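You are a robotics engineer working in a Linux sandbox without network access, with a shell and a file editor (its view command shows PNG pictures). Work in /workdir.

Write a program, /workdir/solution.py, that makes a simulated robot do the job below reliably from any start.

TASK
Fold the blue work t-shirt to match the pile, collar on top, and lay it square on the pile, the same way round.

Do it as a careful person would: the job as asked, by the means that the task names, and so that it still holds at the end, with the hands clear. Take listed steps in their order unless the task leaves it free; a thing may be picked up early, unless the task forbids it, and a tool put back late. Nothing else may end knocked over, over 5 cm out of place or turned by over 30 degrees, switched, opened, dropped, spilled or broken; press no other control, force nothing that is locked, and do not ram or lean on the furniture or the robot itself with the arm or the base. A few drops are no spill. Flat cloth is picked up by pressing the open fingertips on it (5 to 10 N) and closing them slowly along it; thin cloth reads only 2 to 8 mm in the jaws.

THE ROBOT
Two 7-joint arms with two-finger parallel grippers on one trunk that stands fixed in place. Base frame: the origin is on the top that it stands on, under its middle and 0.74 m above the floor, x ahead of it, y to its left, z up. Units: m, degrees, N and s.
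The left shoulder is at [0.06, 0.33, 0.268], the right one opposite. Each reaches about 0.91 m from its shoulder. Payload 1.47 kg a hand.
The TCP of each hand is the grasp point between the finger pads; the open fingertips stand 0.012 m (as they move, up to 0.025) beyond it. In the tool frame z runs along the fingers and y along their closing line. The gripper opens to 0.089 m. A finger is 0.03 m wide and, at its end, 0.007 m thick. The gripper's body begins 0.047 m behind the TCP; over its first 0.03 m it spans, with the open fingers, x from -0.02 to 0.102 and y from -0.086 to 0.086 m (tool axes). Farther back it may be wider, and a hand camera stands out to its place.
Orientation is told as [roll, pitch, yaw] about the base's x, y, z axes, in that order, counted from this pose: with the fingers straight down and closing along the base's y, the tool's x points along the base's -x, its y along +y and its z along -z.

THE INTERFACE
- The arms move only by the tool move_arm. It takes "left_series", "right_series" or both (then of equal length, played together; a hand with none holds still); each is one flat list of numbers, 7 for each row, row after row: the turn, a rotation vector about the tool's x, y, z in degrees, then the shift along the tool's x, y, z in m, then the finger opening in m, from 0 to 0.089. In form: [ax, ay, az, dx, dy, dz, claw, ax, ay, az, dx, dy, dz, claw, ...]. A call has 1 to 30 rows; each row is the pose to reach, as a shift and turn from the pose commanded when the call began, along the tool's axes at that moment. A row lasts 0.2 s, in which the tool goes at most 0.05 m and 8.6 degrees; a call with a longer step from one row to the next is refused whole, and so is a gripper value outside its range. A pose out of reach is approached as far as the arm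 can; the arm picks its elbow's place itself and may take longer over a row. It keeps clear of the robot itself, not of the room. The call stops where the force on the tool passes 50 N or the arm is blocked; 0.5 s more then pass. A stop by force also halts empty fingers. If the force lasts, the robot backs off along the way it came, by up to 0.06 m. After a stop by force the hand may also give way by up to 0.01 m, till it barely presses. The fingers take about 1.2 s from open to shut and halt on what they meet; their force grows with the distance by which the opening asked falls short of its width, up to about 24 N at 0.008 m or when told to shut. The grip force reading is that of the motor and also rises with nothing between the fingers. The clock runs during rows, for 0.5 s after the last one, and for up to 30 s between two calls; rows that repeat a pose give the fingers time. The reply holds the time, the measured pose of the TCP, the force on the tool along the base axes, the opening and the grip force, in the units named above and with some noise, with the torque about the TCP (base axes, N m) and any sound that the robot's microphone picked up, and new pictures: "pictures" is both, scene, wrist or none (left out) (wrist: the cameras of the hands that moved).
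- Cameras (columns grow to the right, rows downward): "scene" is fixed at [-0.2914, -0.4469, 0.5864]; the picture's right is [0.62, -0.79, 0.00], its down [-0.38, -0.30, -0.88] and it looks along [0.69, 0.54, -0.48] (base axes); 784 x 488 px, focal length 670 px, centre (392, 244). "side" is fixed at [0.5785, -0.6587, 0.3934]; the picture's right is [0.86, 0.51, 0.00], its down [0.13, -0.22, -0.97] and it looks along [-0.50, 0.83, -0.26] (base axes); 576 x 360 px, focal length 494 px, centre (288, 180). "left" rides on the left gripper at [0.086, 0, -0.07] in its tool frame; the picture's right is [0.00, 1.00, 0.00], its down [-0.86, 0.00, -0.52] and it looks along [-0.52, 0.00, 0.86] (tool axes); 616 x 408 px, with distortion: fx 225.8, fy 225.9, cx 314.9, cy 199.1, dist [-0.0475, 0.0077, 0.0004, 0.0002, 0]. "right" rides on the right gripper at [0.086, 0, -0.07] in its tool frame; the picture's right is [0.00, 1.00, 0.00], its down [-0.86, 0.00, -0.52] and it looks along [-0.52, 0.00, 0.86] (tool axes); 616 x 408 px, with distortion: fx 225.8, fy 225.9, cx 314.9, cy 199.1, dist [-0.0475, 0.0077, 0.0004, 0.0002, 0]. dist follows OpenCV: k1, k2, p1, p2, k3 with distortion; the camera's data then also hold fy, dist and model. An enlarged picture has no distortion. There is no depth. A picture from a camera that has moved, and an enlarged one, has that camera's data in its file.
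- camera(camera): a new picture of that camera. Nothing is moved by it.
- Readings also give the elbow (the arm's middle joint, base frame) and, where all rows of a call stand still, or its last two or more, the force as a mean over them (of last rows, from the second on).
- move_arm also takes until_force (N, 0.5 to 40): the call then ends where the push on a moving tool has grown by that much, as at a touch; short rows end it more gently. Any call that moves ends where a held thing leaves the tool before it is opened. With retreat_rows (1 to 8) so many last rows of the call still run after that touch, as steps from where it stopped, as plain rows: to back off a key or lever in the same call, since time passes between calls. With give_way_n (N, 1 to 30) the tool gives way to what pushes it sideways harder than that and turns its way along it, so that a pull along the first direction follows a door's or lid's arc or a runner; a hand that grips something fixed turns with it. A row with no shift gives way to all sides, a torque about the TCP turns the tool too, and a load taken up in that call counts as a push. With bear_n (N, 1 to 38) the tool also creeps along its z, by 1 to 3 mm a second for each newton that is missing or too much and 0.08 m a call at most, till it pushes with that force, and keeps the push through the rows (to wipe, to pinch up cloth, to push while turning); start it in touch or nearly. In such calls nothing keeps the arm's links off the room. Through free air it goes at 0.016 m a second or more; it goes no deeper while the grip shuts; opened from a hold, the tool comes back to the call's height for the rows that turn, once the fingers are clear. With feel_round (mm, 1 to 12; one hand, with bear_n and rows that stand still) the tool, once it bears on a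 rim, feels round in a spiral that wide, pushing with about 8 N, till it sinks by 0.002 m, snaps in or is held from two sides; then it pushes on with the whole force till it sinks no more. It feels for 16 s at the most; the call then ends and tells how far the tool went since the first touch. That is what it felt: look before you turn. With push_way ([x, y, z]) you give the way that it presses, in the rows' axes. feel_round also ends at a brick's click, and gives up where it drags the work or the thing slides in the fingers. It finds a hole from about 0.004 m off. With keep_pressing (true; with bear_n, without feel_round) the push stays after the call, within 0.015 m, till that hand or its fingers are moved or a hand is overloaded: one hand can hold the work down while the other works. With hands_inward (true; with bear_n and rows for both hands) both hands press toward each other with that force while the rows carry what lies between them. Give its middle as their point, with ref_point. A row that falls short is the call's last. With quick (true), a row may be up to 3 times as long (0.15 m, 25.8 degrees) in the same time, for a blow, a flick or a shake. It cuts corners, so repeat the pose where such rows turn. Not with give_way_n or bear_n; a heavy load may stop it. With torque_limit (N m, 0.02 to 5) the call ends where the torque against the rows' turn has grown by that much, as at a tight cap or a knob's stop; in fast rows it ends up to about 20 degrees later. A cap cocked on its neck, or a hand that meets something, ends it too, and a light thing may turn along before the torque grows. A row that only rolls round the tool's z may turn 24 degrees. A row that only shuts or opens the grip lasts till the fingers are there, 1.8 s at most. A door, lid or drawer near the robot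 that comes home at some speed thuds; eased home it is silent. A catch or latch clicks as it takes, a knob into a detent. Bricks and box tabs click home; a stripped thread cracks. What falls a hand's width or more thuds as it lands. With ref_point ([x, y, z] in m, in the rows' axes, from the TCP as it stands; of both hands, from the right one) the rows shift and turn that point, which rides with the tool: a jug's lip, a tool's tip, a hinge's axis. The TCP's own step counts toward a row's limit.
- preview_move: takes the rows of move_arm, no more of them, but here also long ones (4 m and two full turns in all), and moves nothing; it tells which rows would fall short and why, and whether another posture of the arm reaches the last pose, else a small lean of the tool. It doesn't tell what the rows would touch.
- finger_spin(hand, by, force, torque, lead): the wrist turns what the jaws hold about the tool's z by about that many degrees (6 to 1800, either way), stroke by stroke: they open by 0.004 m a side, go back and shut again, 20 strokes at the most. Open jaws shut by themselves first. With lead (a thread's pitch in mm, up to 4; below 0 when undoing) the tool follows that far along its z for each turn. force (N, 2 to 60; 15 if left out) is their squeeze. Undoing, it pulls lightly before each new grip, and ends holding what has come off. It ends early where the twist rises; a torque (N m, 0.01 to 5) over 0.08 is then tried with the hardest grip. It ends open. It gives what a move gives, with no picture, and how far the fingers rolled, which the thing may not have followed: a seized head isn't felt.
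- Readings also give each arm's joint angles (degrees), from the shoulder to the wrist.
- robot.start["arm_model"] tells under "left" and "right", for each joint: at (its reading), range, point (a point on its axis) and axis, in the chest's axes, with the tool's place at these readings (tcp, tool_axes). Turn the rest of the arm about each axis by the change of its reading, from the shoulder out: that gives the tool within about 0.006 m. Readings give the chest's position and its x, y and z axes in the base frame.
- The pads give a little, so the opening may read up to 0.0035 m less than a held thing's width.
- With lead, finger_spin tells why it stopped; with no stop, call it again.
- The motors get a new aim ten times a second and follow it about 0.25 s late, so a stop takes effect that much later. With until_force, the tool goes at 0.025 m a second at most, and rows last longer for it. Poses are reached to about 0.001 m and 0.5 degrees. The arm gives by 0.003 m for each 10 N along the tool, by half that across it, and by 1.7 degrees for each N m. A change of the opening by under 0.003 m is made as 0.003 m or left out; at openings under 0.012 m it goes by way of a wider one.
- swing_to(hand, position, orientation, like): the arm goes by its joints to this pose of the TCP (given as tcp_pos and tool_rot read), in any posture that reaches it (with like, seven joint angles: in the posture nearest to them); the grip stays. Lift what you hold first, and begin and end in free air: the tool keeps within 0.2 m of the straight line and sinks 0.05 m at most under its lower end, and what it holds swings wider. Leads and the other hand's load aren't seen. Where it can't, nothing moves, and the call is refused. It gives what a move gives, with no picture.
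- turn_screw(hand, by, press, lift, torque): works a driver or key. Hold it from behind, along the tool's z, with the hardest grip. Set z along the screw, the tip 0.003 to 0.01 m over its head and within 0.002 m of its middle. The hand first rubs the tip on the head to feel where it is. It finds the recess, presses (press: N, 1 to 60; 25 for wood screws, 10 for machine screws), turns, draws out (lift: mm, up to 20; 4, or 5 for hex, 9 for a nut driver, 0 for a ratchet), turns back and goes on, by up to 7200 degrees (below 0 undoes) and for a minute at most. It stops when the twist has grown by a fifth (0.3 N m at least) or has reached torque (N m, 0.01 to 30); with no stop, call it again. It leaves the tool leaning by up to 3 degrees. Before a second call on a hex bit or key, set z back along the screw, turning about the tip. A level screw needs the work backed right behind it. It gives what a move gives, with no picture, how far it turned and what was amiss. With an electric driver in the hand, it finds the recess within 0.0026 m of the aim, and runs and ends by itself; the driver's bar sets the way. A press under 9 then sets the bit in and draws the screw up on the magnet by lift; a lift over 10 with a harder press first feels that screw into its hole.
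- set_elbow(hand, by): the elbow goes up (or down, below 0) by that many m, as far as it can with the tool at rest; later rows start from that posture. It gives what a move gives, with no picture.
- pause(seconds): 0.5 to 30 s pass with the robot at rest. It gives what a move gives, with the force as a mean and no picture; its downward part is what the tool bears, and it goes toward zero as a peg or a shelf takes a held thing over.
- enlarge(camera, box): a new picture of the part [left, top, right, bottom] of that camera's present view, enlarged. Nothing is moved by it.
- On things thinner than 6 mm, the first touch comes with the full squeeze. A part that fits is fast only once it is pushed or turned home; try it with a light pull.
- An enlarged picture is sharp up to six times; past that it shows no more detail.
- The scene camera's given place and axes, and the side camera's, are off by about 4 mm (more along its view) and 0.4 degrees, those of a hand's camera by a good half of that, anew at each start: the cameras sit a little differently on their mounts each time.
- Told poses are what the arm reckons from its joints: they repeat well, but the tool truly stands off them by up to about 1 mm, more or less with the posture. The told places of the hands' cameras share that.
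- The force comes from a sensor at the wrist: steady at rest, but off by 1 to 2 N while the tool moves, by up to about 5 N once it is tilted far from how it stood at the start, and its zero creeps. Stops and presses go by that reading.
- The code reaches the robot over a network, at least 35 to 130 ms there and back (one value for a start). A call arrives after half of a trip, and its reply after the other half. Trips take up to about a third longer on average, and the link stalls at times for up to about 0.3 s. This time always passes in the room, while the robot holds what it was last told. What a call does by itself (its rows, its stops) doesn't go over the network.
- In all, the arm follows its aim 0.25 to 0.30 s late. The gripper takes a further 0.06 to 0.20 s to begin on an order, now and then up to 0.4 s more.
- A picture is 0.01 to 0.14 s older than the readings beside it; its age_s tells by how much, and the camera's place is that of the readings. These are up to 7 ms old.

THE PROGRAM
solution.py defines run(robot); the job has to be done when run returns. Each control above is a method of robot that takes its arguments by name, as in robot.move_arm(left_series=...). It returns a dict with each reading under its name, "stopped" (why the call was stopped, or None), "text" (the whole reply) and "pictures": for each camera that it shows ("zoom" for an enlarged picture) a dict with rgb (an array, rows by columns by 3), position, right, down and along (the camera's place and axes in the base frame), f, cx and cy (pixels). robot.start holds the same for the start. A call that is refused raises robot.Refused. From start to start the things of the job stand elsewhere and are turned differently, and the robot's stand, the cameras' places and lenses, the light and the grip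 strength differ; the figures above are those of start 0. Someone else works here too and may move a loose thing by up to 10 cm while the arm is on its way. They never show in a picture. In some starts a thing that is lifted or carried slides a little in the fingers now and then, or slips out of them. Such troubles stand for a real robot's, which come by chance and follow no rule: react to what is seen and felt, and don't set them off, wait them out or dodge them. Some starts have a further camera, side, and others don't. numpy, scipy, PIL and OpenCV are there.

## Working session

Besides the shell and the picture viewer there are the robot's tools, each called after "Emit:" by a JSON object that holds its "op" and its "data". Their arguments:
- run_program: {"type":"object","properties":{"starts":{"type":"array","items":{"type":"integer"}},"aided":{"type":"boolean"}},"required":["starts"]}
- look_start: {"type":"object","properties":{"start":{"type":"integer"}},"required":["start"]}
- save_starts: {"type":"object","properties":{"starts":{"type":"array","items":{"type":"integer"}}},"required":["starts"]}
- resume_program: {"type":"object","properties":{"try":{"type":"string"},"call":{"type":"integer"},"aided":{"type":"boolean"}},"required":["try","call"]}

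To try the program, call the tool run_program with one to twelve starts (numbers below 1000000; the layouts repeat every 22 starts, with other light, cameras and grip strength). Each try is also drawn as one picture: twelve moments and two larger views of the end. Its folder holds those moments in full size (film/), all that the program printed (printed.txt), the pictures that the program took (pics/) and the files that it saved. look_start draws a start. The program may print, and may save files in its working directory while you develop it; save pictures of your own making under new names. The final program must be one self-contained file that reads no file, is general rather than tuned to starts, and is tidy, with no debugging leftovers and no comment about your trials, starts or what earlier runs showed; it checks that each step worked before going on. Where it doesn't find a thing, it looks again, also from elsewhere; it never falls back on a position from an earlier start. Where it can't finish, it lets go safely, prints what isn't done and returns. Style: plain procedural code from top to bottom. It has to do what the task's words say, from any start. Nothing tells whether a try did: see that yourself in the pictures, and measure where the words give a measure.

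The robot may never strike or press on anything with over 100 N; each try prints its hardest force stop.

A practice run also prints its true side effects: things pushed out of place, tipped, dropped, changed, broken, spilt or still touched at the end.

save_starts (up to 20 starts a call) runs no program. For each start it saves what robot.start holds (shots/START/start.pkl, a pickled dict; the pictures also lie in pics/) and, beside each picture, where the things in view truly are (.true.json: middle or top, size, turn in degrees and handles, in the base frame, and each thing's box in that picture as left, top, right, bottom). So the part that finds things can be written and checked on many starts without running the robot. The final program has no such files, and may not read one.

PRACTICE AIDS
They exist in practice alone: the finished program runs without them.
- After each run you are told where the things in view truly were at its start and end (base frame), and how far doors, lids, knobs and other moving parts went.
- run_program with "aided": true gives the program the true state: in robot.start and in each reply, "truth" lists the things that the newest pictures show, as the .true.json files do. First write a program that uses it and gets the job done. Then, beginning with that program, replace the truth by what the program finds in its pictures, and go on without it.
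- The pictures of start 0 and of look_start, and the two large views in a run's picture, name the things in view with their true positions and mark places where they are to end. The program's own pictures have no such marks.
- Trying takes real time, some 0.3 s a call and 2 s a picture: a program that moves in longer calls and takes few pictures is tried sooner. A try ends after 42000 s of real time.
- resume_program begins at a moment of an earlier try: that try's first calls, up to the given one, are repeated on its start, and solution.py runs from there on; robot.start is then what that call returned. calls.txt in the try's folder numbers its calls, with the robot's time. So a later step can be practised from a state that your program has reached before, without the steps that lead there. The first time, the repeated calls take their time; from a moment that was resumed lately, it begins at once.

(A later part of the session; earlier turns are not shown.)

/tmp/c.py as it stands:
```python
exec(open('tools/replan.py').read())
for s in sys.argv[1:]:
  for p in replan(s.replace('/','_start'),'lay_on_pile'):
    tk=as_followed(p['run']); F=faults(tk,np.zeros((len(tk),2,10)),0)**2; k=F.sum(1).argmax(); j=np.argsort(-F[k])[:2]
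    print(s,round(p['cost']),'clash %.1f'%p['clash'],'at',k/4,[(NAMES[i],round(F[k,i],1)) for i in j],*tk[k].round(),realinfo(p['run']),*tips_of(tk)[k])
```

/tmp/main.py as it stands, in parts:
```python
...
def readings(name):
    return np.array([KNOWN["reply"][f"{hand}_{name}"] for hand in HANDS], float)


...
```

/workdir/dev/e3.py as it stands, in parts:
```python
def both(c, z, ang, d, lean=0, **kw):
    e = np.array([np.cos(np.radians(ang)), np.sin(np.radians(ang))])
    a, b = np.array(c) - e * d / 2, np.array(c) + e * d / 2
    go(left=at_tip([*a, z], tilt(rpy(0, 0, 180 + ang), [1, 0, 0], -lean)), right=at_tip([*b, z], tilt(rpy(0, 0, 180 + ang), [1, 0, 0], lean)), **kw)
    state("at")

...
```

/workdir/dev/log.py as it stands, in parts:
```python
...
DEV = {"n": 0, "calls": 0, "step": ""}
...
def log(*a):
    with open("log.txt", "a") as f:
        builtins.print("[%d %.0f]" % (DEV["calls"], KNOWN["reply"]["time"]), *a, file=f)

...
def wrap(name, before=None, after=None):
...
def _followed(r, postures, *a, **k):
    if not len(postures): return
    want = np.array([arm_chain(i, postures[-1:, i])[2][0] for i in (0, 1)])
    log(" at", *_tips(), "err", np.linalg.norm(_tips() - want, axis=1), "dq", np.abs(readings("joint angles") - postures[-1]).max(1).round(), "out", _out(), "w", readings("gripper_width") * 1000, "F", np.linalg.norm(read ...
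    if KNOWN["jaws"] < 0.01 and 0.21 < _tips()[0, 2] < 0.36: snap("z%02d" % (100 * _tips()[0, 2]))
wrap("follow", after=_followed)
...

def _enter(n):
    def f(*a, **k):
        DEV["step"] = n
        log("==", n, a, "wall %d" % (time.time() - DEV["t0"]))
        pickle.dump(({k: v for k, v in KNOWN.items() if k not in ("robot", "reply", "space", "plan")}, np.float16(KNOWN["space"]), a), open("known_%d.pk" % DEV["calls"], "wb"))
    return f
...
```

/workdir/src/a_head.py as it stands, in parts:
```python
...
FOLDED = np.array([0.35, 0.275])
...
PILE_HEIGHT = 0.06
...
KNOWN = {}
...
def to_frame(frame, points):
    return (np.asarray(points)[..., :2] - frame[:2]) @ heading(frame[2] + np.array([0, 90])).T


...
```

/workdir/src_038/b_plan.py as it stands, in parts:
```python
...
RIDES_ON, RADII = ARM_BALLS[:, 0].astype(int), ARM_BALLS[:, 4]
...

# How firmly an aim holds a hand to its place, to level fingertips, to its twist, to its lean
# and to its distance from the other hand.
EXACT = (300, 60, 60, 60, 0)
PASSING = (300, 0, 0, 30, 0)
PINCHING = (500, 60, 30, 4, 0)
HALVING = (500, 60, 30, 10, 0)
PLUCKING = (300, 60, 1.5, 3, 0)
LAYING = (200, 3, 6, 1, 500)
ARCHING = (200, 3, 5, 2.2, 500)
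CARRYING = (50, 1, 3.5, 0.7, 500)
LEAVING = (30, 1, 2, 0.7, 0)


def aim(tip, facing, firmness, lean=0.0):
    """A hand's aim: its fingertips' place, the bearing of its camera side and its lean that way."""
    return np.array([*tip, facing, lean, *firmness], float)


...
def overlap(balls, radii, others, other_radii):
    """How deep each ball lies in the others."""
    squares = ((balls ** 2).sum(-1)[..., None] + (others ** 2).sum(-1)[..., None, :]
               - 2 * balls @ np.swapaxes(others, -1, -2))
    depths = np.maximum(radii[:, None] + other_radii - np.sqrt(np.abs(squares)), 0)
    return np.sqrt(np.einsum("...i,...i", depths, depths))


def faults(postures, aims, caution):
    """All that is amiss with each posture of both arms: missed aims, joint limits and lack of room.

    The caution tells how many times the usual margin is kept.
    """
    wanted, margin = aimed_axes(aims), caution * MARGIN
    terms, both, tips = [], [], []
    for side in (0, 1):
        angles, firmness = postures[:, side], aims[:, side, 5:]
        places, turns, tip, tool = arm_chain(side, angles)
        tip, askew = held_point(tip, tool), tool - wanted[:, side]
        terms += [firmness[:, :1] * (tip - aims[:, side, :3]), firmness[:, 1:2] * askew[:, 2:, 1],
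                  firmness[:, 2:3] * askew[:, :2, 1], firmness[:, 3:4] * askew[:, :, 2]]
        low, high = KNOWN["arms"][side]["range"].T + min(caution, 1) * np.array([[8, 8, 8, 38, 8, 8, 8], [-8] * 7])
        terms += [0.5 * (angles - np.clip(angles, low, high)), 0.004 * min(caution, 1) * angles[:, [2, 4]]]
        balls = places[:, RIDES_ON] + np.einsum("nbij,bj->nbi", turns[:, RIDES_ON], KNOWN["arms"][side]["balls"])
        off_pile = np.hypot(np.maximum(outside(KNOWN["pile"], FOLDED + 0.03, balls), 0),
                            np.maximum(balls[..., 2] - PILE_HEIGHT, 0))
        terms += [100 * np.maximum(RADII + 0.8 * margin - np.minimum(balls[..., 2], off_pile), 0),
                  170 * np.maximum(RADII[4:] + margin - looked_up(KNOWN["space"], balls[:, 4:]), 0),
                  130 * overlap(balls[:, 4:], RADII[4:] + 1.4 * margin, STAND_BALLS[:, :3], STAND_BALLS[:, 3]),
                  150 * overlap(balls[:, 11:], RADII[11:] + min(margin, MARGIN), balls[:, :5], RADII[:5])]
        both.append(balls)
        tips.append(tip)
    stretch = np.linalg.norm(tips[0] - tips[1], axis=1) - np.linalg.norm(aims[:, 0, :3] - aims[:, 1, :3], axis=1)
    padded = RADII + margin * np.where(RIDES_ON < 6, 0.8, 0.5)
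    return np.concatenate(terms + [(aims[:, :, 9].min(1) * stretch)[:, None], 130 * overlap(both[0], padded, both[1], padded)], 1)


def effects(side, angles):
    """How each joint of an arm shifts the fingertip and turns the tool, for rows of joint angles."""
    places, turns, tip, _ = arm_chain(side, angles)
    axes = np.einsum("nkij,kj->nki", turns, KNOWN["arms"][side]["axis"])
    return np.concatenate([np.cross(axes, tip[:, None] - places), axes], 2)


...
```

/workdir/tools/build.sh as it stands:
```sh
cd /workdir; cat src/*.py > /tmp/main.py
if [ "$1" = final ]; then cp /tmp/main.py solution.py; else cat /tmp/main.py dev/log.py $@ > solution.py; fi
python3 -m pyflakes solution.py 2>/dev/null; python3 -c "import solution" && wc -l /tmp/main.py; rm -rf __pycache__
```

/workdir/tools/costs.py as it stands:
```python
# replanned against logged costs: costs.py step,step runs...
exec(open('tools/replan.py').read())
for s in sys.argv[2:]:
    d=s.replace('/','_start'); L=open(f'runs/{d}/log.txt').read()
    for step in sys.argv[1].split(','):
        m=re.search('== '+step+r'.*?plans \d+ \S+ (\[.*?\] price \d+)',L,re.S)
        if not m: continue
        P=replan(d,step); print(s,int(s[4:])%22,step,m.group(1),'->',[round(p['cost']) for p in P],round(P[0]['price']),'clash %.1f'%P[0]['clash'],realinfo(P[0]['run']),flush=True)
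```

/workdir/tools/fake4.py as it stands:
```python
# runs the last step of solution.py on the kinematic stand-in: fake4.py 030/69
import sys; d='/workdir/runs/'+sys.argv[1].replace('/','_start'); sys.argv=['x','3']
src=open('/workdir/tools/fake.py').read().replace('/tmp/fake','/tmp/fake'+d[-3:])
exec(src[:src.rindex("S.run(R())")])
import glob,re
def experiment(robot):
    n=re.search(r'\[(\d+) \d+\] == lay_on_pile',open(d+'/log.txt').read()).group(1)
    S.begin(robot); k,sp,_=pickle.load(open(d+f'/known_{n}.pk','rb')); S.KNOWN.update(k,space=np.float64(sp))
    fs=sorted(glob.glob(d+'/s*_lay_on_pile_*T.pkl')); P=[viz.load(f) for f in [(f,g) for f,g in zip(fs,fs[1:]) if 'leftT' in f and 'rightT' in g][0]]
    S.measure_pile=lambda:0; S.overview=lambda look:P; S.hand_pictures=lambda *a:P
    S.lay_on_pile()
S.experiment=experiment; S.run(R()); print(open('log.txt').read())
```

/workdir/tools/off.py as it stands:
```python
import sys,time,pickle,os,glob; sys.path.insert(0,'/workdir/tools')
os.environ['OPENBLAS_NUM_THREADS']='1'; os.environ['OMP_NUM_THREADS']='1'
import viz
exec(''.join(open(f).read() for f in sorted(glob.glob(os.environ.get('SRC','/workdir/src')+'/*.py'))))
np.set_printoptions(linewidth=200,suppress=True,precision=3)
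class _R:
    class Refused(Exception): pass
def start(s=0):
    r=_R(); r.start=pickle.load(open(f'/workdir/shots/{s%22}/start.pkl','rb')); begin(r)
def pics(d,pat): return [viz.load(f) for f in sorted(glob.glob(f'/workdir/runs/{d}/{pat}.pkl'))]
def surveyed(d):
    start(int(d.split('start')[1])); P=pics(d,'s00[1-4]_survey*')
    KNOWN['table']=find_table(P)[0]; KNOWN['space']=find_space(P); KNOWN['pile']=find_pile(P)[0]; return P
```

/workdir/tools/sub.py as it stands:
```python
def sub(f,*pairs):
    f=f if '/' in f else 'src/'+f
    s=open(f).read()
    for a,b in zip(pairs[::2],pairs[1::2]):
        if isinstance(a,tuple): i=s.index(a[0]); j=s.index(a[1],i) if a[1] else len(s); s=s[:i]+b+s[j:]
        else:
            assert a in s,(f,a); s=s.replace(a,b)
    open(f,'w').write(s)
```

```bash
cd /workdir && grep -n "NAMES" tools/plantest.py | head -5; grep -n ", 10)\|,10)" src/*.py tools/plantest.py tools/replan.py; python3 - <<'E'
import sys; sys.path.insert(0,'tools')
from sub import sub
sub('b_plan.py',('# How firmly an aim','def aim('),'''# How firmly an aim holds a hand to its place, to level fingertips, to its twist, to its lean
# and to its distance from the other hand, and how firmly it keeps the arm off the hanging strip.
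EXACT = (300, 60, 60, 60, 0, 0)
PASSING = (300, 0, 0, 30, 0, 0)
PINCHING = (500, 60, 30, 4, 0, 0)
HALVING = (500, 60, 30, 10, 0, 0)
PLUCKING = (300, 60, 1.5, 3, 0, 0)
LAYING = (200, 3, 6, 1, 500, 0)
ARCHING = (200, 3, 5, 2.2, 500, 80)
CARRYING = (50, 1, 3.5, 0.7, 500, 0)
LEAVING = (30, 1, 2, 0.7, 0, 0)


''','np.maximum(balls[..., 2] - PILE_HEIGHT, 0))','np.maximum(balls[..., 2] - PILE_HEIGHT - 0.04 * (RIDES_ON < 4), 0))',
('    stretch = np.linalg.norm(tips[0]','def effects'),'''    spread = np.linalg.norm(tips[0] - tips[1], axis=1, keepdims=True)
    for side, balls in enumerate(both):
        ways, across = balls[:, 2:11] - (tips[0] + tips[1])[:, None] / 2, ((tips[0] - tips[1]) / spread)[:, None]
        ways -= across * np.clip((ways * across).sum(-1, keepdims=True), -FOLDED[1] / 2, FOLDED[1] / 2)
        ways[..., 2] = np.maximum(ways[..., 2], 0)
        terms.append(aims[:, side, 10:] * np.maximum(RADII[2:11] + 0.025 - np.linalg.norm(ways, axis=-1), 0))
    stretch = spread - np.linalg.norm(aims[:, 0, :3] - aims[:, 1, :3], axis=1, keepdims=True)
    padded = RADII + margin * np.where(RIDES_ON < 6, 0.8, 0.5)
    return np.concatenate(terms + [aims[:, :, 9:10].min(1) * stretch, 130 * overlap(both[0], padded, both[1], padded)], 1)


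''','2, 10))','2, 11))')
sub('c_move.py','2, 10))','2, 11))')
E
sed -n 1,14p tools/plantest.py
```

```text
9:NAMES=sum([[h+n for n in ['tip']*3+['level']+['twist']*2+['lean']*3+['lim%d'%i for i in range(1,8)]+['reg']*2+['low%d'%i for i in range(23)]+['edge%d'%i for i in range(4,23)]+['stand%d'%i for i in range(4,23)]+['self%d'%i for i in range(11,23)]] for h in 'LR'],[])+['stretch']+['cross%d'%i for i in range(23)]
40:    top=sorted([(F[:,j].sum(),NAMES[j],F[:,j].argmax()) for j in range(F.shape[1])])[::-1][:4]
src/b_plan.py:206:    return (faults(postures, np.zeros((len(postures), 2, 10)), caution) ** 2).sum(1).max()
src/c_move.py:101:    aims = np.zeros((steps + 1, 2, 10))
exec(open('/workdir/tools/off.py').read())
TR=pickle.load(open('dev/truth.pkl','rb')); start(0)
TA=dict(A=(.138,-.187,90),B=(.303,-.173,135),b=(.236,-.17,135),C=(.26,.185,90),D=(.238,.11,90))
LAY={0:('A',.188,-.59,87),6:('A',.192,-.576,84),10:('A',.142,-.569,91),1:('B',.596,-.427,127),5:('B',.547,-.457,142),9:('B',.641,-.33,134),11:('B',.582,-.392,129),12:('B',.559,-.438,128),15:('b',.558,-.352,140),16:('b',.528,-.394,124),18:('B',.578,-.427,131),19:('B',.563,-.407,139),21:('B',.54,-.445,123),
2:('C',.234,.57,-94),7:('C',.22,.58,-90),17:('C',.26,.58,-87),3:('D',.36,-.25,96),4:('D',.36,-.254,90),8:('D',.35,-.26,99),13:('D',.36,-.25,83),14:('D',.36,-.23,87),20:('D',.35,-.24,98)}
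def setup(s):
    k,x,y,a=LAY[s]; KNOWN['table']=np.array(TA[k],float); KNOWN['pile']=np.array([x,y,wrapped(a+90)],float)
    KNOWN['space']=find_space(pics('015_start%d'%dict(A=0,B=5,b=16,C=2,D=3)[k],'s00[1-4]_*'))
NAMES=sum([[h+n for n in ['tip']*3+['level']+['twist']*2+['lean']*3+['lim%d'%i for i in range(1,8)]+['reg']*2+['low%d'%i for i in range(23)]+['edge%d'%i for i in range(4,23)]+['stand%d'%i for i in range(4,23)]+['self%d'%i for i in range(11,23)]] for h in 'LR'],[])+['stretch']+['cross%d'%i for i in range(23)]
def balls_of(i,q):
    pl,tu,_,_=arm_chain(i,q); return pl[:,RIDES_ON]+np.einsum('nbij,bj->nbi',tu[:,RIDES_ON],KNOWN['arms'][i]['balls'])
def fine(run): return np.concatenate([run[:-1]+t*np.diff(run,axis=0) for t in (0,.25,.5,.75,1)])
def gap(a,ra,b,rb): return (np.linalg.norm(a[:,:,None]-b[:,None],axis=-1)-ra[:,None]-rb).min()
def room_gap(run):
```

```bash
cd /workdir && sed -i "s/+\['stretch'\]/+[h+'sheet%d'%i for h in 'LR' for i in range(2,11)]+['stretch']/" tools/plantest.py && sed -i 's/2,10))/2,11))/' /tmp/c.py tools/*.py && (python3 tools/elbows.py pass 039/154 039/176 039/160 039/182 039/186 038/164 > /tmp/o1 2>&1 &) ; python3 tools/elbows.py 'solve.__defaults__=(25,True,(4e-4,.25),1)' 039/154 039/176 039/160 039/182 039/186 038/164 > /tmp/o2 2>&1; sleep 5; cat /tmp/o1; echo; cat /tmp/o2
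```

```text
0 039/154 38s [46, 47, 65, 87] clash 0.0 dq 11 plan [  8   9  12  84 152 155 143 131 119] real [ -5  -5  -2  69 132 104  84  72  61]
       |  10 dl   4   3  -3  -7  -8  -8 roll -19 -21   0   0 err 1 |  37 dl  16  10   5   6   9  18 roll   4   2   0  -3 err 1 dq 10 hard 0.0 0.025 0.164 body 0.027 arms 0.014
0 039/176 37s [46, 53, 79, 143] clash 0.0 dq 11 plan [  8   9  13  87 154 156 145 133 123] real [ -5  -5   0  72 134 107  86  74  64]
       |  10 dl   3   2  -5  -8  -9  -9 roll -20 -22   0   0 err 1 |  37 dl  16  10   6   7  10  18 roll   3   2   0  -3 err 1 dq 10 hard 0.0 0.025 0.164 body 0.027 arms 0.014
6 039/160 37s [48, 50, 62, 77] clash 0.0 dq 5 plan [ -4  -9   3  95 162 163 160 154 142] real [-11 -16   0  91 158 156 149 136 124]
       |   8 dl   9   6   0  -4  -6  -6 roll -21 -21   0   0 err 2 |  40 dl   5   0  -1   2   5  16 roll   0   3   0  -5 err 3 dq 4 hard 0.0 0.031 0.163 body 0.029 arms 0.014
6 039/182 147s [51, 54, 56, 59] clash 0.0 dq 5 plan [ -4  -9   2  94 163 161 158 149 137] real [-12 -17  -1  90 157 154 141 129 118]
       |   8 dl   8   5   0  -5  -6  -7 roll -23 -23   0   0 err 2 |  41 dl   4   0  -2   1   5  15 roll   0   4   0  -5 err 3 dq 5 hard 0.0 0.030 0.166 body 0.033 arms 0.014
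10 039/186 37s [49, 71, 81, 99] clash 0.0 dq 11 plan [  3   5   2  59 134 166 161 159 150] real [ -6  -6 -10  47 117 136 114 102  93]
       |   9 dl  10  11   6   3   0  -6 roll -15 -24  -7   0 err 1 |  46 dl   5  -1  -8  -8  -5  -2 roll   9   9   0   0 err 2 dq 10 hard 0.0 0.025 0.174 body 0.018 arms 0.014

0 039/154 37s [44, 46, 46, 60] clash 0.0 dq 9 plan [  8   9  12  84 151 155 141 129 118] real [ -2  -3   0  72 136 114  94  82  71]
       |  10 dl   4   3  -3  -7  -8  -8 roll -19 -21   0   0 err 1 |  37 dl  16  10   5   6   9  18 roll   4   2   0  -3 err 1 dq 8 hard 0.0 0.027 0.164 body 0.025 arms 0.014
0 039/176 37s [45, 45, 50, 61] clash 0.0 dq 9 plan [  8   9  13  87 154 156 144 131 121] real [ -3  -3   0  75 137 115  95  82  72]
       |  10 dl   3   2  -5  -8  -9  -9 roll -20 -22   0   0 err 1 |  37 dl  16  10   6   7  10  18 roll   3   2   0  -3 err 1 dq 9 hard 0.0 0.027 0.164 body 0.027 arms 0.014
6 039/160 37s [36, 48, 50, 137] clash 0.0 dq 10 plan [ 47  46  50 105 156 172 174 170 161] real [ 43  41  46 107 158 173 174 170 161]
       |   4 dl  13  13   9   1  -2 -12 roll  -8  -5   0   1 err 7 |  40 dl   6   2   1   3   6  16 roll   0   0   0  -5 err 2 dq 10 hard 0.0 0.036 0.164 body 0.017 arms 0.015
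6 039/182 144s [51, 54, 54, 55] clash 0.0 dq 4 plan [ -5  -9   2  95 163 162 159 152 140] real [-12 -17  -1  90 157 154 142 129 118]
       |   8 dl   8   5   0  -5  -6  -7 roll -23 -23   0   0 err 2 |  41 dl   4   0  -2   1   5  15 roll   0   4   0  -5 err 3 dq 4 hard 0.0 0.029 0.166 body 0.033 arms 0.014
10 039/186 38s [43, 47, 49, 52] clash 0.4 dq 16 plan [ 60  61  54  96 134 167 171 171 170] real [ 49  50  43  90 136 169 171 171 170]
       |   5 dl  12  15  13   6   1  -8 roll -13  -9   0   0 err 0 |  47 dl   3  -4  -9  -8  -5  -3 roll   6   5   2   0 err 0 dq 16 hard 0.1 0.036 0.172 body 0.016 arms 0.012
10 038/164 37s [46, 55, 60, 103] clash 0.9 dq 18 plan [ 62  63  57 100 136 169 171 171 169] real [ 51  52  45  94 139 171 171 171 169]
       |   8 dl   8  10   9   2  -4 -12 roll -14  -9   0   0 err 0 |  47 dl   4  -3  -8  -6  -4  -2 roll   6   5   0   0 err 0 dq 18 hard 0.6 0.035 0.166 body 0.018 arms 0.012
```

```bash
cd /workdir && python3 - <<'E'
import sys; sys.path.insert(0,'tools')
from sub import sub
sub('dev/log.py','axis=1).round())\n    if KNOWN["jaws"]','axis=1).round(), "q", *readings("joint angles").round(1))\n    if KNOWN["jaws"]',
'def _enter(n):','''wrap("allow_for_leans", lambda p: DEV.update(a=np.array(p["aims"]["lay"])), lambda r, p: log(" post", 1000 * (to_frame(KNOWN["pile"], p["aims"]["lay"][0, 0]) - to_frame(KNOWN["pile"], DEV["a"][0, 0]))))

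def _enter(n):''')
E
bash tools/build.sh && python3 tools/fake4.py 039/154 2>&1 | tail -5; (python3 tools/costs.py fold_sides 039/154 039/160 > /tmp/o1 2>&1 &); python3 tools/costs.py fold_sides 039/186 038/169; sleep 5; cat /tmp/o1
```

```text
1185 /tmp/main.py
[18 0]  at [ 0.334 -0.529  0.094] [ 0.33  -0.665  0.085] err [0. 0.] dq [0. 4.] out [56.  3.] w [7. 7.] F [0. 0.] q [ 64.5  80.6  21.3  34.9  13.2  14.2 -45.3] [ 53.9 -94.1 -74.5 125.3 -81.7 105.4 -87.6]
[20 0]  at [ 0.337 -0.529  0.193] [ 0.332 -0.663  0.187] err [0. 0.] dq [0. 4.] out [56.  1.] w [35. 35.] F [0. 0.] q [ 62.5  70.7  21.4  37.4  13.4  22.6 -43.7] [ 54.2 -89.8 -61.6 122.8 -72.9 108.5 -86.9]
[20 0]    -> lay_on_pile None
[20 0] END wall 39

039/186 10 fold_sides [34, 34, 36, 36] price 22 -> [40, 40, 42, 50] 29 clash 0.0 dq 2 hard 0.0 0.308 0.158 body 0.064 arms 0.062
038/169 15 fold_sides [72, 72, 75, 77] price 54 -> [72, 73, 75, 78] 54 clash 0.0 dq 5 hard 0.0 0.247 0.122 body 0.018 arms 0.065
039/154 0 fold_sides [32, 32, 33, 33] price 21 -> [41, 41, 41, 42] 30 clash 0.0 dq 2 hard 0.0 0.312 0.156 body 0.054 arms 0.038
039/160 6 fold_sides [30, 30, 32, 32] price 19 -> [40, 40, 42, 42] 29 clash 0.0 dq 2 hard 0.0 0.288 0.155 body 0.053 arms 0.056
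10 038/164 186s [56, 61, 63, 68] clash 0.0 dq 10 plan [  2   3   0  61 137 165 159 155 146] real [ -8  -8 -12  49 121 135 112 100  91]
       |   9 dl   9   9   4   0  -1  -7 roll -20 -26  -7   0 err 2 |  46 dl   6   0  -7  -7  -5  -2 roll  10   9   0   0 err 3 dq 10 hard 0.0 0.023 0.166 body 0.026 arms 0.015
```

Emit:
{"op": "run_program", "data": {"starts": [198,204,208,181,183,215,220,226,197,195,170,167], "aided": true}}

```text
start 198: the program ran to its end; ended at 359 s after 123 calls; force stops 0; side effects: none; picture: runs/040_start198/film.png
truly, at the start (base frame, m): blue work t-shirt middle [0.246, -0.046, 0.019], its own corners (two of the hem, then the upper outer ends) [[0.33, -0.265, 0.002], [0.164, 0.165, 0.001], [0.09, 0.211, 0.021], [0.361, -0.33, 0.013]], the middle of its top edge [0.156, -0.067, 0.015], 30% lying open
truly, at the end (base frame, m): blue work t-shirt middle [0.194, -0.609, 0.073], its own corners (two of the hem, then the upper outer ends) [[0.08, -0.642, 0.067], [0.061, -0.559, 0.077], [0.085, -0.621, 0.081], [0.104, -0.603, 0.067]], the middle of its top edge [0.002, -0.603, 0.059], 29% lying open

start 204: the program ran to its end; ended at 339 s after 123 calls; force stops 0; side effects: none; picture: runs/040_start204/film.png
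truly, at the start (base frame, m): blue work t-shirt middle [0.207, -0.007, 0.019], its own corners (two of the hem, then the upper outer ends) [[0.198, -0.244, 0.002], [0.221, 0.219, 0.001], [0.162, 0.295, 0.017], [0.202, -0.311, 0.015]], the middle of its top edge [0.122, 0.013, 0.03], 30% lying open; folded work t-shirt middle [0.192, -0.576, 0.049], turned 84.0 degrees
truly, at the end (base frame, m): blue work t-shirt middle [0.201, -0.582, 0.073], its own corners (two of the hem, then the upper outer ends) [[0.05, -0.635, 0.064], [0.06, -0.51, 0.07], [0.108, -0.556, 0.075], [0.121, -0.539, 0.088]], the middle of its top edge [0.025, -0.579, 0.061], 28% lying open

start 208: the program ran to its end; ended at 326 s after 123 calls; force stops 0; side effects: none; picture: runs/040_start208/film.png
truly, at the start (base frame, m): blue work t-shirt middle [0.273, -0.003, 0.02], its own corners (two of the hem, then the upper outer ends) [[0.187, -0.225, 0.002], [0.351, 0.211, 0.002], [0.321, 0.3, 0.016], [0.175, -0.293, 0.017]], the middle of its top edge [0.24, 0.03, 0.058], 28% lying open
truly, at the end (base frame, m): blue work t-shirt middle [0.16, -0.574, 0.075], its own corners (two of the hem, then the upper outer ends) [[0.013, -0.654, 0.072], [0.036, -0.539, 0.064], [0.061, -0.527, 0.08], [0.092, -0.514, 0.093]], the middle of its top edge [-0.02, -0.597, 0.071], 26% lying open

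start 181: the program ran to its end; ended at 345 s after 123 calls; force stops 0; side effects: none; picture: runs/040_start181/film.png
truly, at the start (base frame, m): blue work t-shirt middle [0.28, 0.023, 0.019], its own corners (two of the hem, then the upper outer ends) [[0.471, -0.121, 0.002], [0.089, 0.144, 0.002], [0.005, 0.136, 0.01], [0.536, -0.15, 0.01]], the middle of its top edge [0.206, -0.06, 0.002], 31% lying open
truly, at the end (base frame, m): blue work t-shirt middle [0.551, -0.454, 0.073], its own corners (two of the hem, then the upper outer ends) [[0.53, -0.591, 0.067], [0.402, -0.489, 0.069], [0.461, -0.528, 0.068], [0.485, -0.53, 0.081]], the middle of its top edge [0.443, -0.604, 0.061], 30% lying open

start 183: the program ran to its end; ended at 341 s after 123 calls; force stops 0; side effects: none; picture: runs/040_start183/film.png
truly, at the start (base frame, m): blue work t-shirt middle [0.222, 0.047, 0.019], its own corners (two of the hem, then the upper outer ends) [[0.221, 0.281, 0.002], [0.236, -0.181, 0.002], [0.296, -0.239, 0.013], [0.207, 0.347, 0.017]], the middle of its top edge [0.305, 0.033, 0.038], 30% lying open; folded work t-shirt middle [0.224, 0.579, 0.049], turned -88.0 degrees
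truly, at the end (base frame, m): blue work t-shirt middle [0.213, 0.578, 0.075], its own corners (two of the hem, then the upper outer ends) [[0.323, 0.646, 0.066], [0.365, 0.505, 0.068], [0.298, 0.561, 0.078], [0.308, 0.606, 0.082]], the middle of its top edge [0.393, 0.575, 0.061], 29% lying open

start 215: the program ran to its end; ended at 343 s after 125 calls; force stops 0; side effects: none; picture: runs/040_start215/film.png
truly, at the start (base frame, m): blue work t-shirt middle [0.206, 0.053, 0.02], its own corners (two of the hem, then the upper outer ends) [[0.295, 0.269, 0.002], [0.121, -0.157, 0.001], [0.153, -0.241, 0.017], [0.324, 0.341, 0.012]], the middle of its top edge [0.229, 0.014, 0.047], 29% lying open
truly, at the end (base frame, m): blue work t-shirt middle [0.237, 0.57, 0.073], its own corners (two of the hem, then the upper outer ends) [[0.355, 0.649, 0.068], [0.379, 0.491, 0.071], [0.346, 0.548, 0.073], [0.325, 0.614, 0.068]], the middle of its top edge [0.427, 0.589, 0.061], 30% lying open

start 220: the program ran to its end; ended at 343 s after 123 calls; force stops 0; side effects: none; picture: runs/040_start220/film.png
truly, at the start (base frame, m): blue work t-shirt middle [0.246, -0.046, 0.019], its own corners (two of the hem, then the upper outer ends) [[0.33, -0.265, 0.002], [0.164, 0.165, 0.001], [0.09, 0.211, 0.021], [0.361, -0.33, 0.013]], the middle of its top edge [0.156, -0.067, 0.015], 30% lying open
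truly, at the end (base frame, m): blue work t-shirt middle [0.196, -0.599, 0.073], its own corners (two of the hem, then the upper outer ends) [[0.047, -0.663, 0.066], [0.065, -0.499, 0.064], [0.098, -0.585, 0.072], [0.106, -0.642, 0.068]], the middle of its top edge [0.016, -0.592, 0.061], 29% lying open

start 226: the program ran to its end; ended at 337 s after 122 calls; force stops 0; side effects: none; picture: runs/040_start226/film.png
truly, at the start (base frame, m): blue work t-shirt middle [0.207, -0.007, 0.019], its own corners (two of the hem, then the upper outer ends) [[0.198, -0.244, 0.002], [0.221, 0.219, 0.001], [0.162, 0.295, 0.017], [0.202, -0.311, 0.015]], the middle of its top edge [0.122, 0.013, 0.03], 30% lying open
truly, at the end (base frame, m): blue work t-shirt middle [0.2, -0.587, 0.073], its own corners (two of the hem, then the upper outer ends) [[0.055, -0.624, 0.071], [0.065, -0.517, 0.068], [0.08, -0.564, 0.068], [0.1, -0.622, 0.089]], the middle of its top edge [0.019, -0.582, 0.061], 29% lying open

start 197: the program ran to its end; ended at 336 s after 123 calls; force stops 0; side effects: none; picture: runs/040_start197/film.png
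truly, at the start (base frame, m): blue work t-shirt middle [0.296, 0.019, 0.019], its own corners (two of the hem, then the upper outer ends) [[0.477, -0.129, 0.002], [0.116, 0.16, 0.002], [0.027, 0.151, 0.016], [0.534, -0.164, 0.017]], the middle of its top edge [0.222, -0.03, 0.035], 29% lying open; folded work t-shirt middle [0.54, -0.445, 0.049], turned 123.0 degrees; folded work t-shirt middle [0.527, -0.443, 0.029], turned 124.0 degrees; folded work t-shirt middle [0.528, -0.452, 0.009], turned 121.0 degrees
truly, at the end (base frame, m): blue work t-shirt middle [0.544, -0.438, 0.072], its own corners (two of the hem, then the upper outer ends) [[0.466, -0.591, 0.062], [0.416, -0.502, 0.072], [0.445, -0.46, 0.071], [0.472, -0.452, 0.088]], the middle of its top edge [0.392, -0.533, 0.061], 29% lying open

start 195: the program ran to its end; ended at 329 s after 123 calls; force stops 0; side effects: none; picture: runs/040_start195/film.png
truly, at the start (base frame, m): blue work t-shirt middle [0.299, 0.019, 0.019], its own corners (two of the hem, then the upper outer ends) [[0.481, -0.129, 0.002], [0.118, 0.157, 0.002], [0.023, 0.153, 0.015], [0.543, -0.164, 0.017]], the middle of its top edge [0.226, -0.053, 0.008], 30% lying open; folded work t-shirt middle [0.563, -0.407, 0.049], turned 139.0 degrees; folded work t-shirt middle [0.557, -0.414, 0.029], turned 140.0 degrees; folded work t-shirt middle [0.556, -0.421, 0.009], turned 137.0 degrees
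truly, at the end (base frame, m): blue work t-shirt middle [0.575, -0.394, 0.075], its own corners (two of the hem, then the upper outer ends) [[0.53, -0.552, 0.062], [0.449, -0.471, 0.066], [0.517, -0.457, 0.078], [0.492, -0.432, 0.089]], the middle of its top edge [0.464, -0.541, 0.061], 28% lying open

start 170: the program ran to its end; ended at 333 s after 123 calls; force stops 0; side effects: none; picture: runs/040_start170/film.png
truly, at the start (base frame, m): blue work t-shirt middle [0.152, -0.049, 0.02], its own corners (two of the hem, then the upper outer ends) [[0.238, -0.27, 0.002], [0.073, 0.162, 0.002], [-0.023, 0.212, 0.017], [0.254, -0.346, 0.016]], the middle of its top edge [0.134, -0.036, 0.041], 28% lying open; folded work t-shirt middle [0.528, -0.394, 0.049], turned 124.0 degrees; folded work t-shirt middle [0.514, -0.39, 0.029], turned 125.0 degrees; folded work t-shirt middle [0.516, -0.4, 0.009], turned 123.0 degrees
truly, at the end (base frame, m): blue work t-shirt middle [0.537, -0.391, 0.074], its own corners (two of the hem, then the upper outer ends) [[0.488, -0.564, 0.06], [0.413, -0.446, 0.065], [0.438, -0.404, 0.073], [0.447, -0.43, 0.08]], the middle of its top edge [0.385, -0.496, 0.061], 28% lying open

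start 167: the program ran to its end; ended at 314 s after 120 calls; force stops 0; side effects: none; picture: runs/040_start167/film.png
truly, at the start (base frame, m): blue work t-shirt middle [0.313, 0.324, 0.018], its own corners (two of the hem, then the upper outer ends) [[0.339, 0.09, 0.002], [0.289, 0.549, 0.002], [0.209, 0.615, 0.016], [0.354, 0.012, 0.017]], the middle of its top edge [0.225, 0.324, 0.028], 31% lying open; folded work t-shirt middle [0.366, -0.266, 0.049], turned 85.0 degrees; folded work t-shirt middle [0.356, -0.255, 0.029], turned 86.0 degrees; folded work t-shirt middle [0.351, -0.257, 0.009], turned 83.0 degrees
truly, at the end (base frame, m): blue work t-shirt middle [0.384, -0.258, 0.077], its own corners (two of the hem, then the upper outer ends) [[0.25, -0.296, 0.066], [0.277, -0.195, 0.071], [0.289, -0.229, 0.073], [0.311, -0.243, 0.088]], the middle of its top edge [0.196, -0.262, 0.061], 28% lying open
```

```bash
cd /workdir && python3 tools/packs.py '040*' 440 1 1 && python3 tools/edges.py '040*' && grep -h -E ' post |PRINT|STOPPED' runs/040*/log.txt | cut -c1-200; python3 tools/stages.py '040*'
```

```text
A0  040/198 sh  166 -141 mid  159 -136 back  150 -133 len  192 -185 w [7.3 7.3] out [11 39] [13 57] [ 6 44] [ 3 57] N [183  24] C [-9 20] y [169, -125, 147, -123] top 0.099
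A0  040/220 sh  148 -161 mid  150 -147 back  146 -132 len  188 -182 w [6.6 6.6] out [10 44] [ 2 59] [-1 44] [-3 58] N [170  11] C [-10   9] y [144, -165, 142, -116] top 0.1
A10 040/208 sh  136 -133 mid  137 -133 back  134 -134 len  180 -185 w [7.7 7.2] out [10 46] [17 57] [12 44] [ 4 49] N [162  28] C [-18   6] y [126, -114, 126, -122] top 0.102
A6  040/204 sh  154 -135 mid  151 -136 back  137 -137 len  188 -182 w [6.4 7.6] out [ 9 44] [18 53] [ 7 42] [ 3 57] N [164  21] C [-12   6] y [151, -125, 139, -131] top 0.097
A6  040/226 sh  157 -162 mid  153 -142 back  147 -131 len  190 -184 w [8.  6.5] out [ 9 40] [19 53] [ 8 42] [ 2 57] N [170  21] C [-10   7] y [152, -168, 139, -120] top 0.098
B19 040/195 sh  148 -134 mid  145 -139 back  136 -146 len  182 -187 w [8.  7.6] out [10 40] [ 0 81] [ 4 48] [ 0 43] N [166  18] C [-17   4] y [149, -112, 134, -137] top 0.1
B21 040/197 sh  139 -155 mid  137 -149 back  133 -142 len  188 -180 w [7.3 6.7] out [ 8 47] [ 2 67] [ 3 47] [ 0 47] N [169  -5] C [-10  -2] y [127, -152, 131, -131] top 0.1
B5  040/181 sh  155 -162 mid  147 -151 back  138 -137 len  195 -182 w [7.7 7.9] out [ 8 45] [-10  81] [-10  52] [ 0 43] N [176   7] C [-9  0] y [155, -165, 129, -128] top 0.101
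C17 040/215 sh  153 -166 mid  150 -162 back  142 -147 len  187 -185 w [7.2 8.1] out [10 44] [ 0 81] [-3 50] [19 32] N [177   2] C [-14  -2] y [130, -169, 134, -135] top 0.107
C7  040/183 sh  150 -156 mid  150 -152 back  141 -145 len  188 -182 w [6.4 6.4] out [10 44] [-2 81] [ 2 49] [16 40] N [171 -12] C [-9 -4] y [139, -158, 136, -130] top 0.11
D13 040/167 sh  141 -149 mid  139 -150 back  130 -152 len  190 -187 w [7.9 6.8] out [20 -1] [18  9] [15 -3] [20 -1] N [172  14] C [-15  -8] y [118, -138, 116, -138] top 0.106
b16 040/170 sh  153 -137 mid  141 -137 back  129 -137 len  191 -182 w [7.2 8.1] out [11 45] [-1 54] [ 1 46] [ 4 48] N [173   4] C [-12   3] y [151, -126, 114, -125] top 0.1
[98 286]  post [0.584 5.346]
[100 300]  post [-0.    -0.068]
[100 309]  post [  0. -12.]
[100 302]  post [-0.    -4.288]
[100 294]  post [ 0.   -6.58]
[100 302]  post [0.   0.06]
[100 318]  post [0.    2.491]
[100 300]  post [0.   8.74]
[100 287]  post [ 0.    11.563]
[102 305]  post [ 0.    -5.755]
[100 305]  post [0.    0.226]
[100 298]  post [0.    5.486]
A0  040/198 | h  70 -49 dz -10 dl   2  18 N  17 C  21 y 148 -111 | h  81 -57 dz  -9 dl  -5   5 N  19 C  23 y 158 -113 | h  68 -67 dz  -9 dl  -8  18 N  24 C  20 y 169 -125
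A0  040/220 | h  69 -50 dz  -7 dl  -8  15 N  18 C  20 y 130 -133 | h  79 -61 dz  -9 dl -11   0 N   9 C  11 y 142 -151 | h  69 -67 dz  -8 dl -13  14 N  11 C   9 y 144 -165
A10 040/208 | h  56 -44 dz  -9 dl   7  11 N  26 C  -1 y 129 -111 | h  75 -39 dz  -9 dl   2  -2 N  33 C   9 y 143 -105 | h  65 -52 dz  -5 dl  -6   3 N  28 C   6 y 126 -122
A6  040/204 | h  67 -52 dz -15 dl   9   9 N   8 C  -1 y 138 -114 | h  84 -50 dz -10 dl  -2  -2 N  17 C   8 y 146 -116 | h  71 -66 dz  -8 dl  -6  13 N  21 C   6 y 151 -131
A6  040/226 | h  70 -52 dz -10 dl  10  13 N  22 C   6 y 142 -108 | h  85 -57 dz -10 dl  -1   2 N  11 C   8 y 147 -131 | h  72 -69 dz  -7 dl  -7  17 N  21 C   7 y 152 -168
B19 040/195 | h  52 -52 dz  -4 dl -10  41 N  18 C   8 y 122 -131 | h  62 -58 dz  -7 dl  -6   8 N  20 C   3 y 133 -137 | h  67 -54 dz  -9 dl -10   3 N  18 C   4 y 149 -137
B21 040/197 | h  60 -42 dz  -4 dl  -6  20 N  32 C  13 y 130 -112 | h  68 -52 dz  -9 dl  -5   0 N   8 C   3 y 128 -128 | h  66 -55 dz  -7 dl  -8   0 N  -5 C  -2 y 131 -152
B5  040/181 | h  34 -89 dz  20 dl -18  36 N  33 C  -2 y 133 -144 | h  72 -72 dz   8 dl -18   7 N  29 C  10 y 141 -120 | h  74 -73 dz  -9 dl  -8  -2 N   7 C   0 y 155 -165
C17 040/215 | h  32 -94 dz  17 dl -10  37 N  16 C  -8 y 125 -149 | h  79 -69 dz   9 dl -13   6 N  41 C  17 y 152 -128 | h  69 -78 dz -11 dl   9 -12 N   2 C  -2 y 134 -169
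C7  040/183 | h  40 -84 dz  13 dl -12  37 N  24 C  -2 y 137 -140 | h  75 -65 dz   4 dl  -8   5 N  12 C  12 y 144 -119 | h  70 -73 dz -10 dl   6  -4 N -12 C  -4 y 139 -158
D13 040/167 | h  48 -60 dz   8 dl  -2  10 N  25 C  -5 y 119 -138 | h  62 -67 dz   6 dl  -5  -2 N  17 C  -7 y 127 -125 | h  58 -69 dz   7 dl   0   0 N  14 C  -8 y 118 -138
b16 040/170 | h  61 -46 dz  -6 dl -12   9 N  21 C  12 y 141 -111 | h  65 -53 dz  -7 dl -10   1 N   6 C   6 y 142 -127 | h  63 -54 dz  -7 dl  -7   3 N   4 C   3 y 151 -126
```

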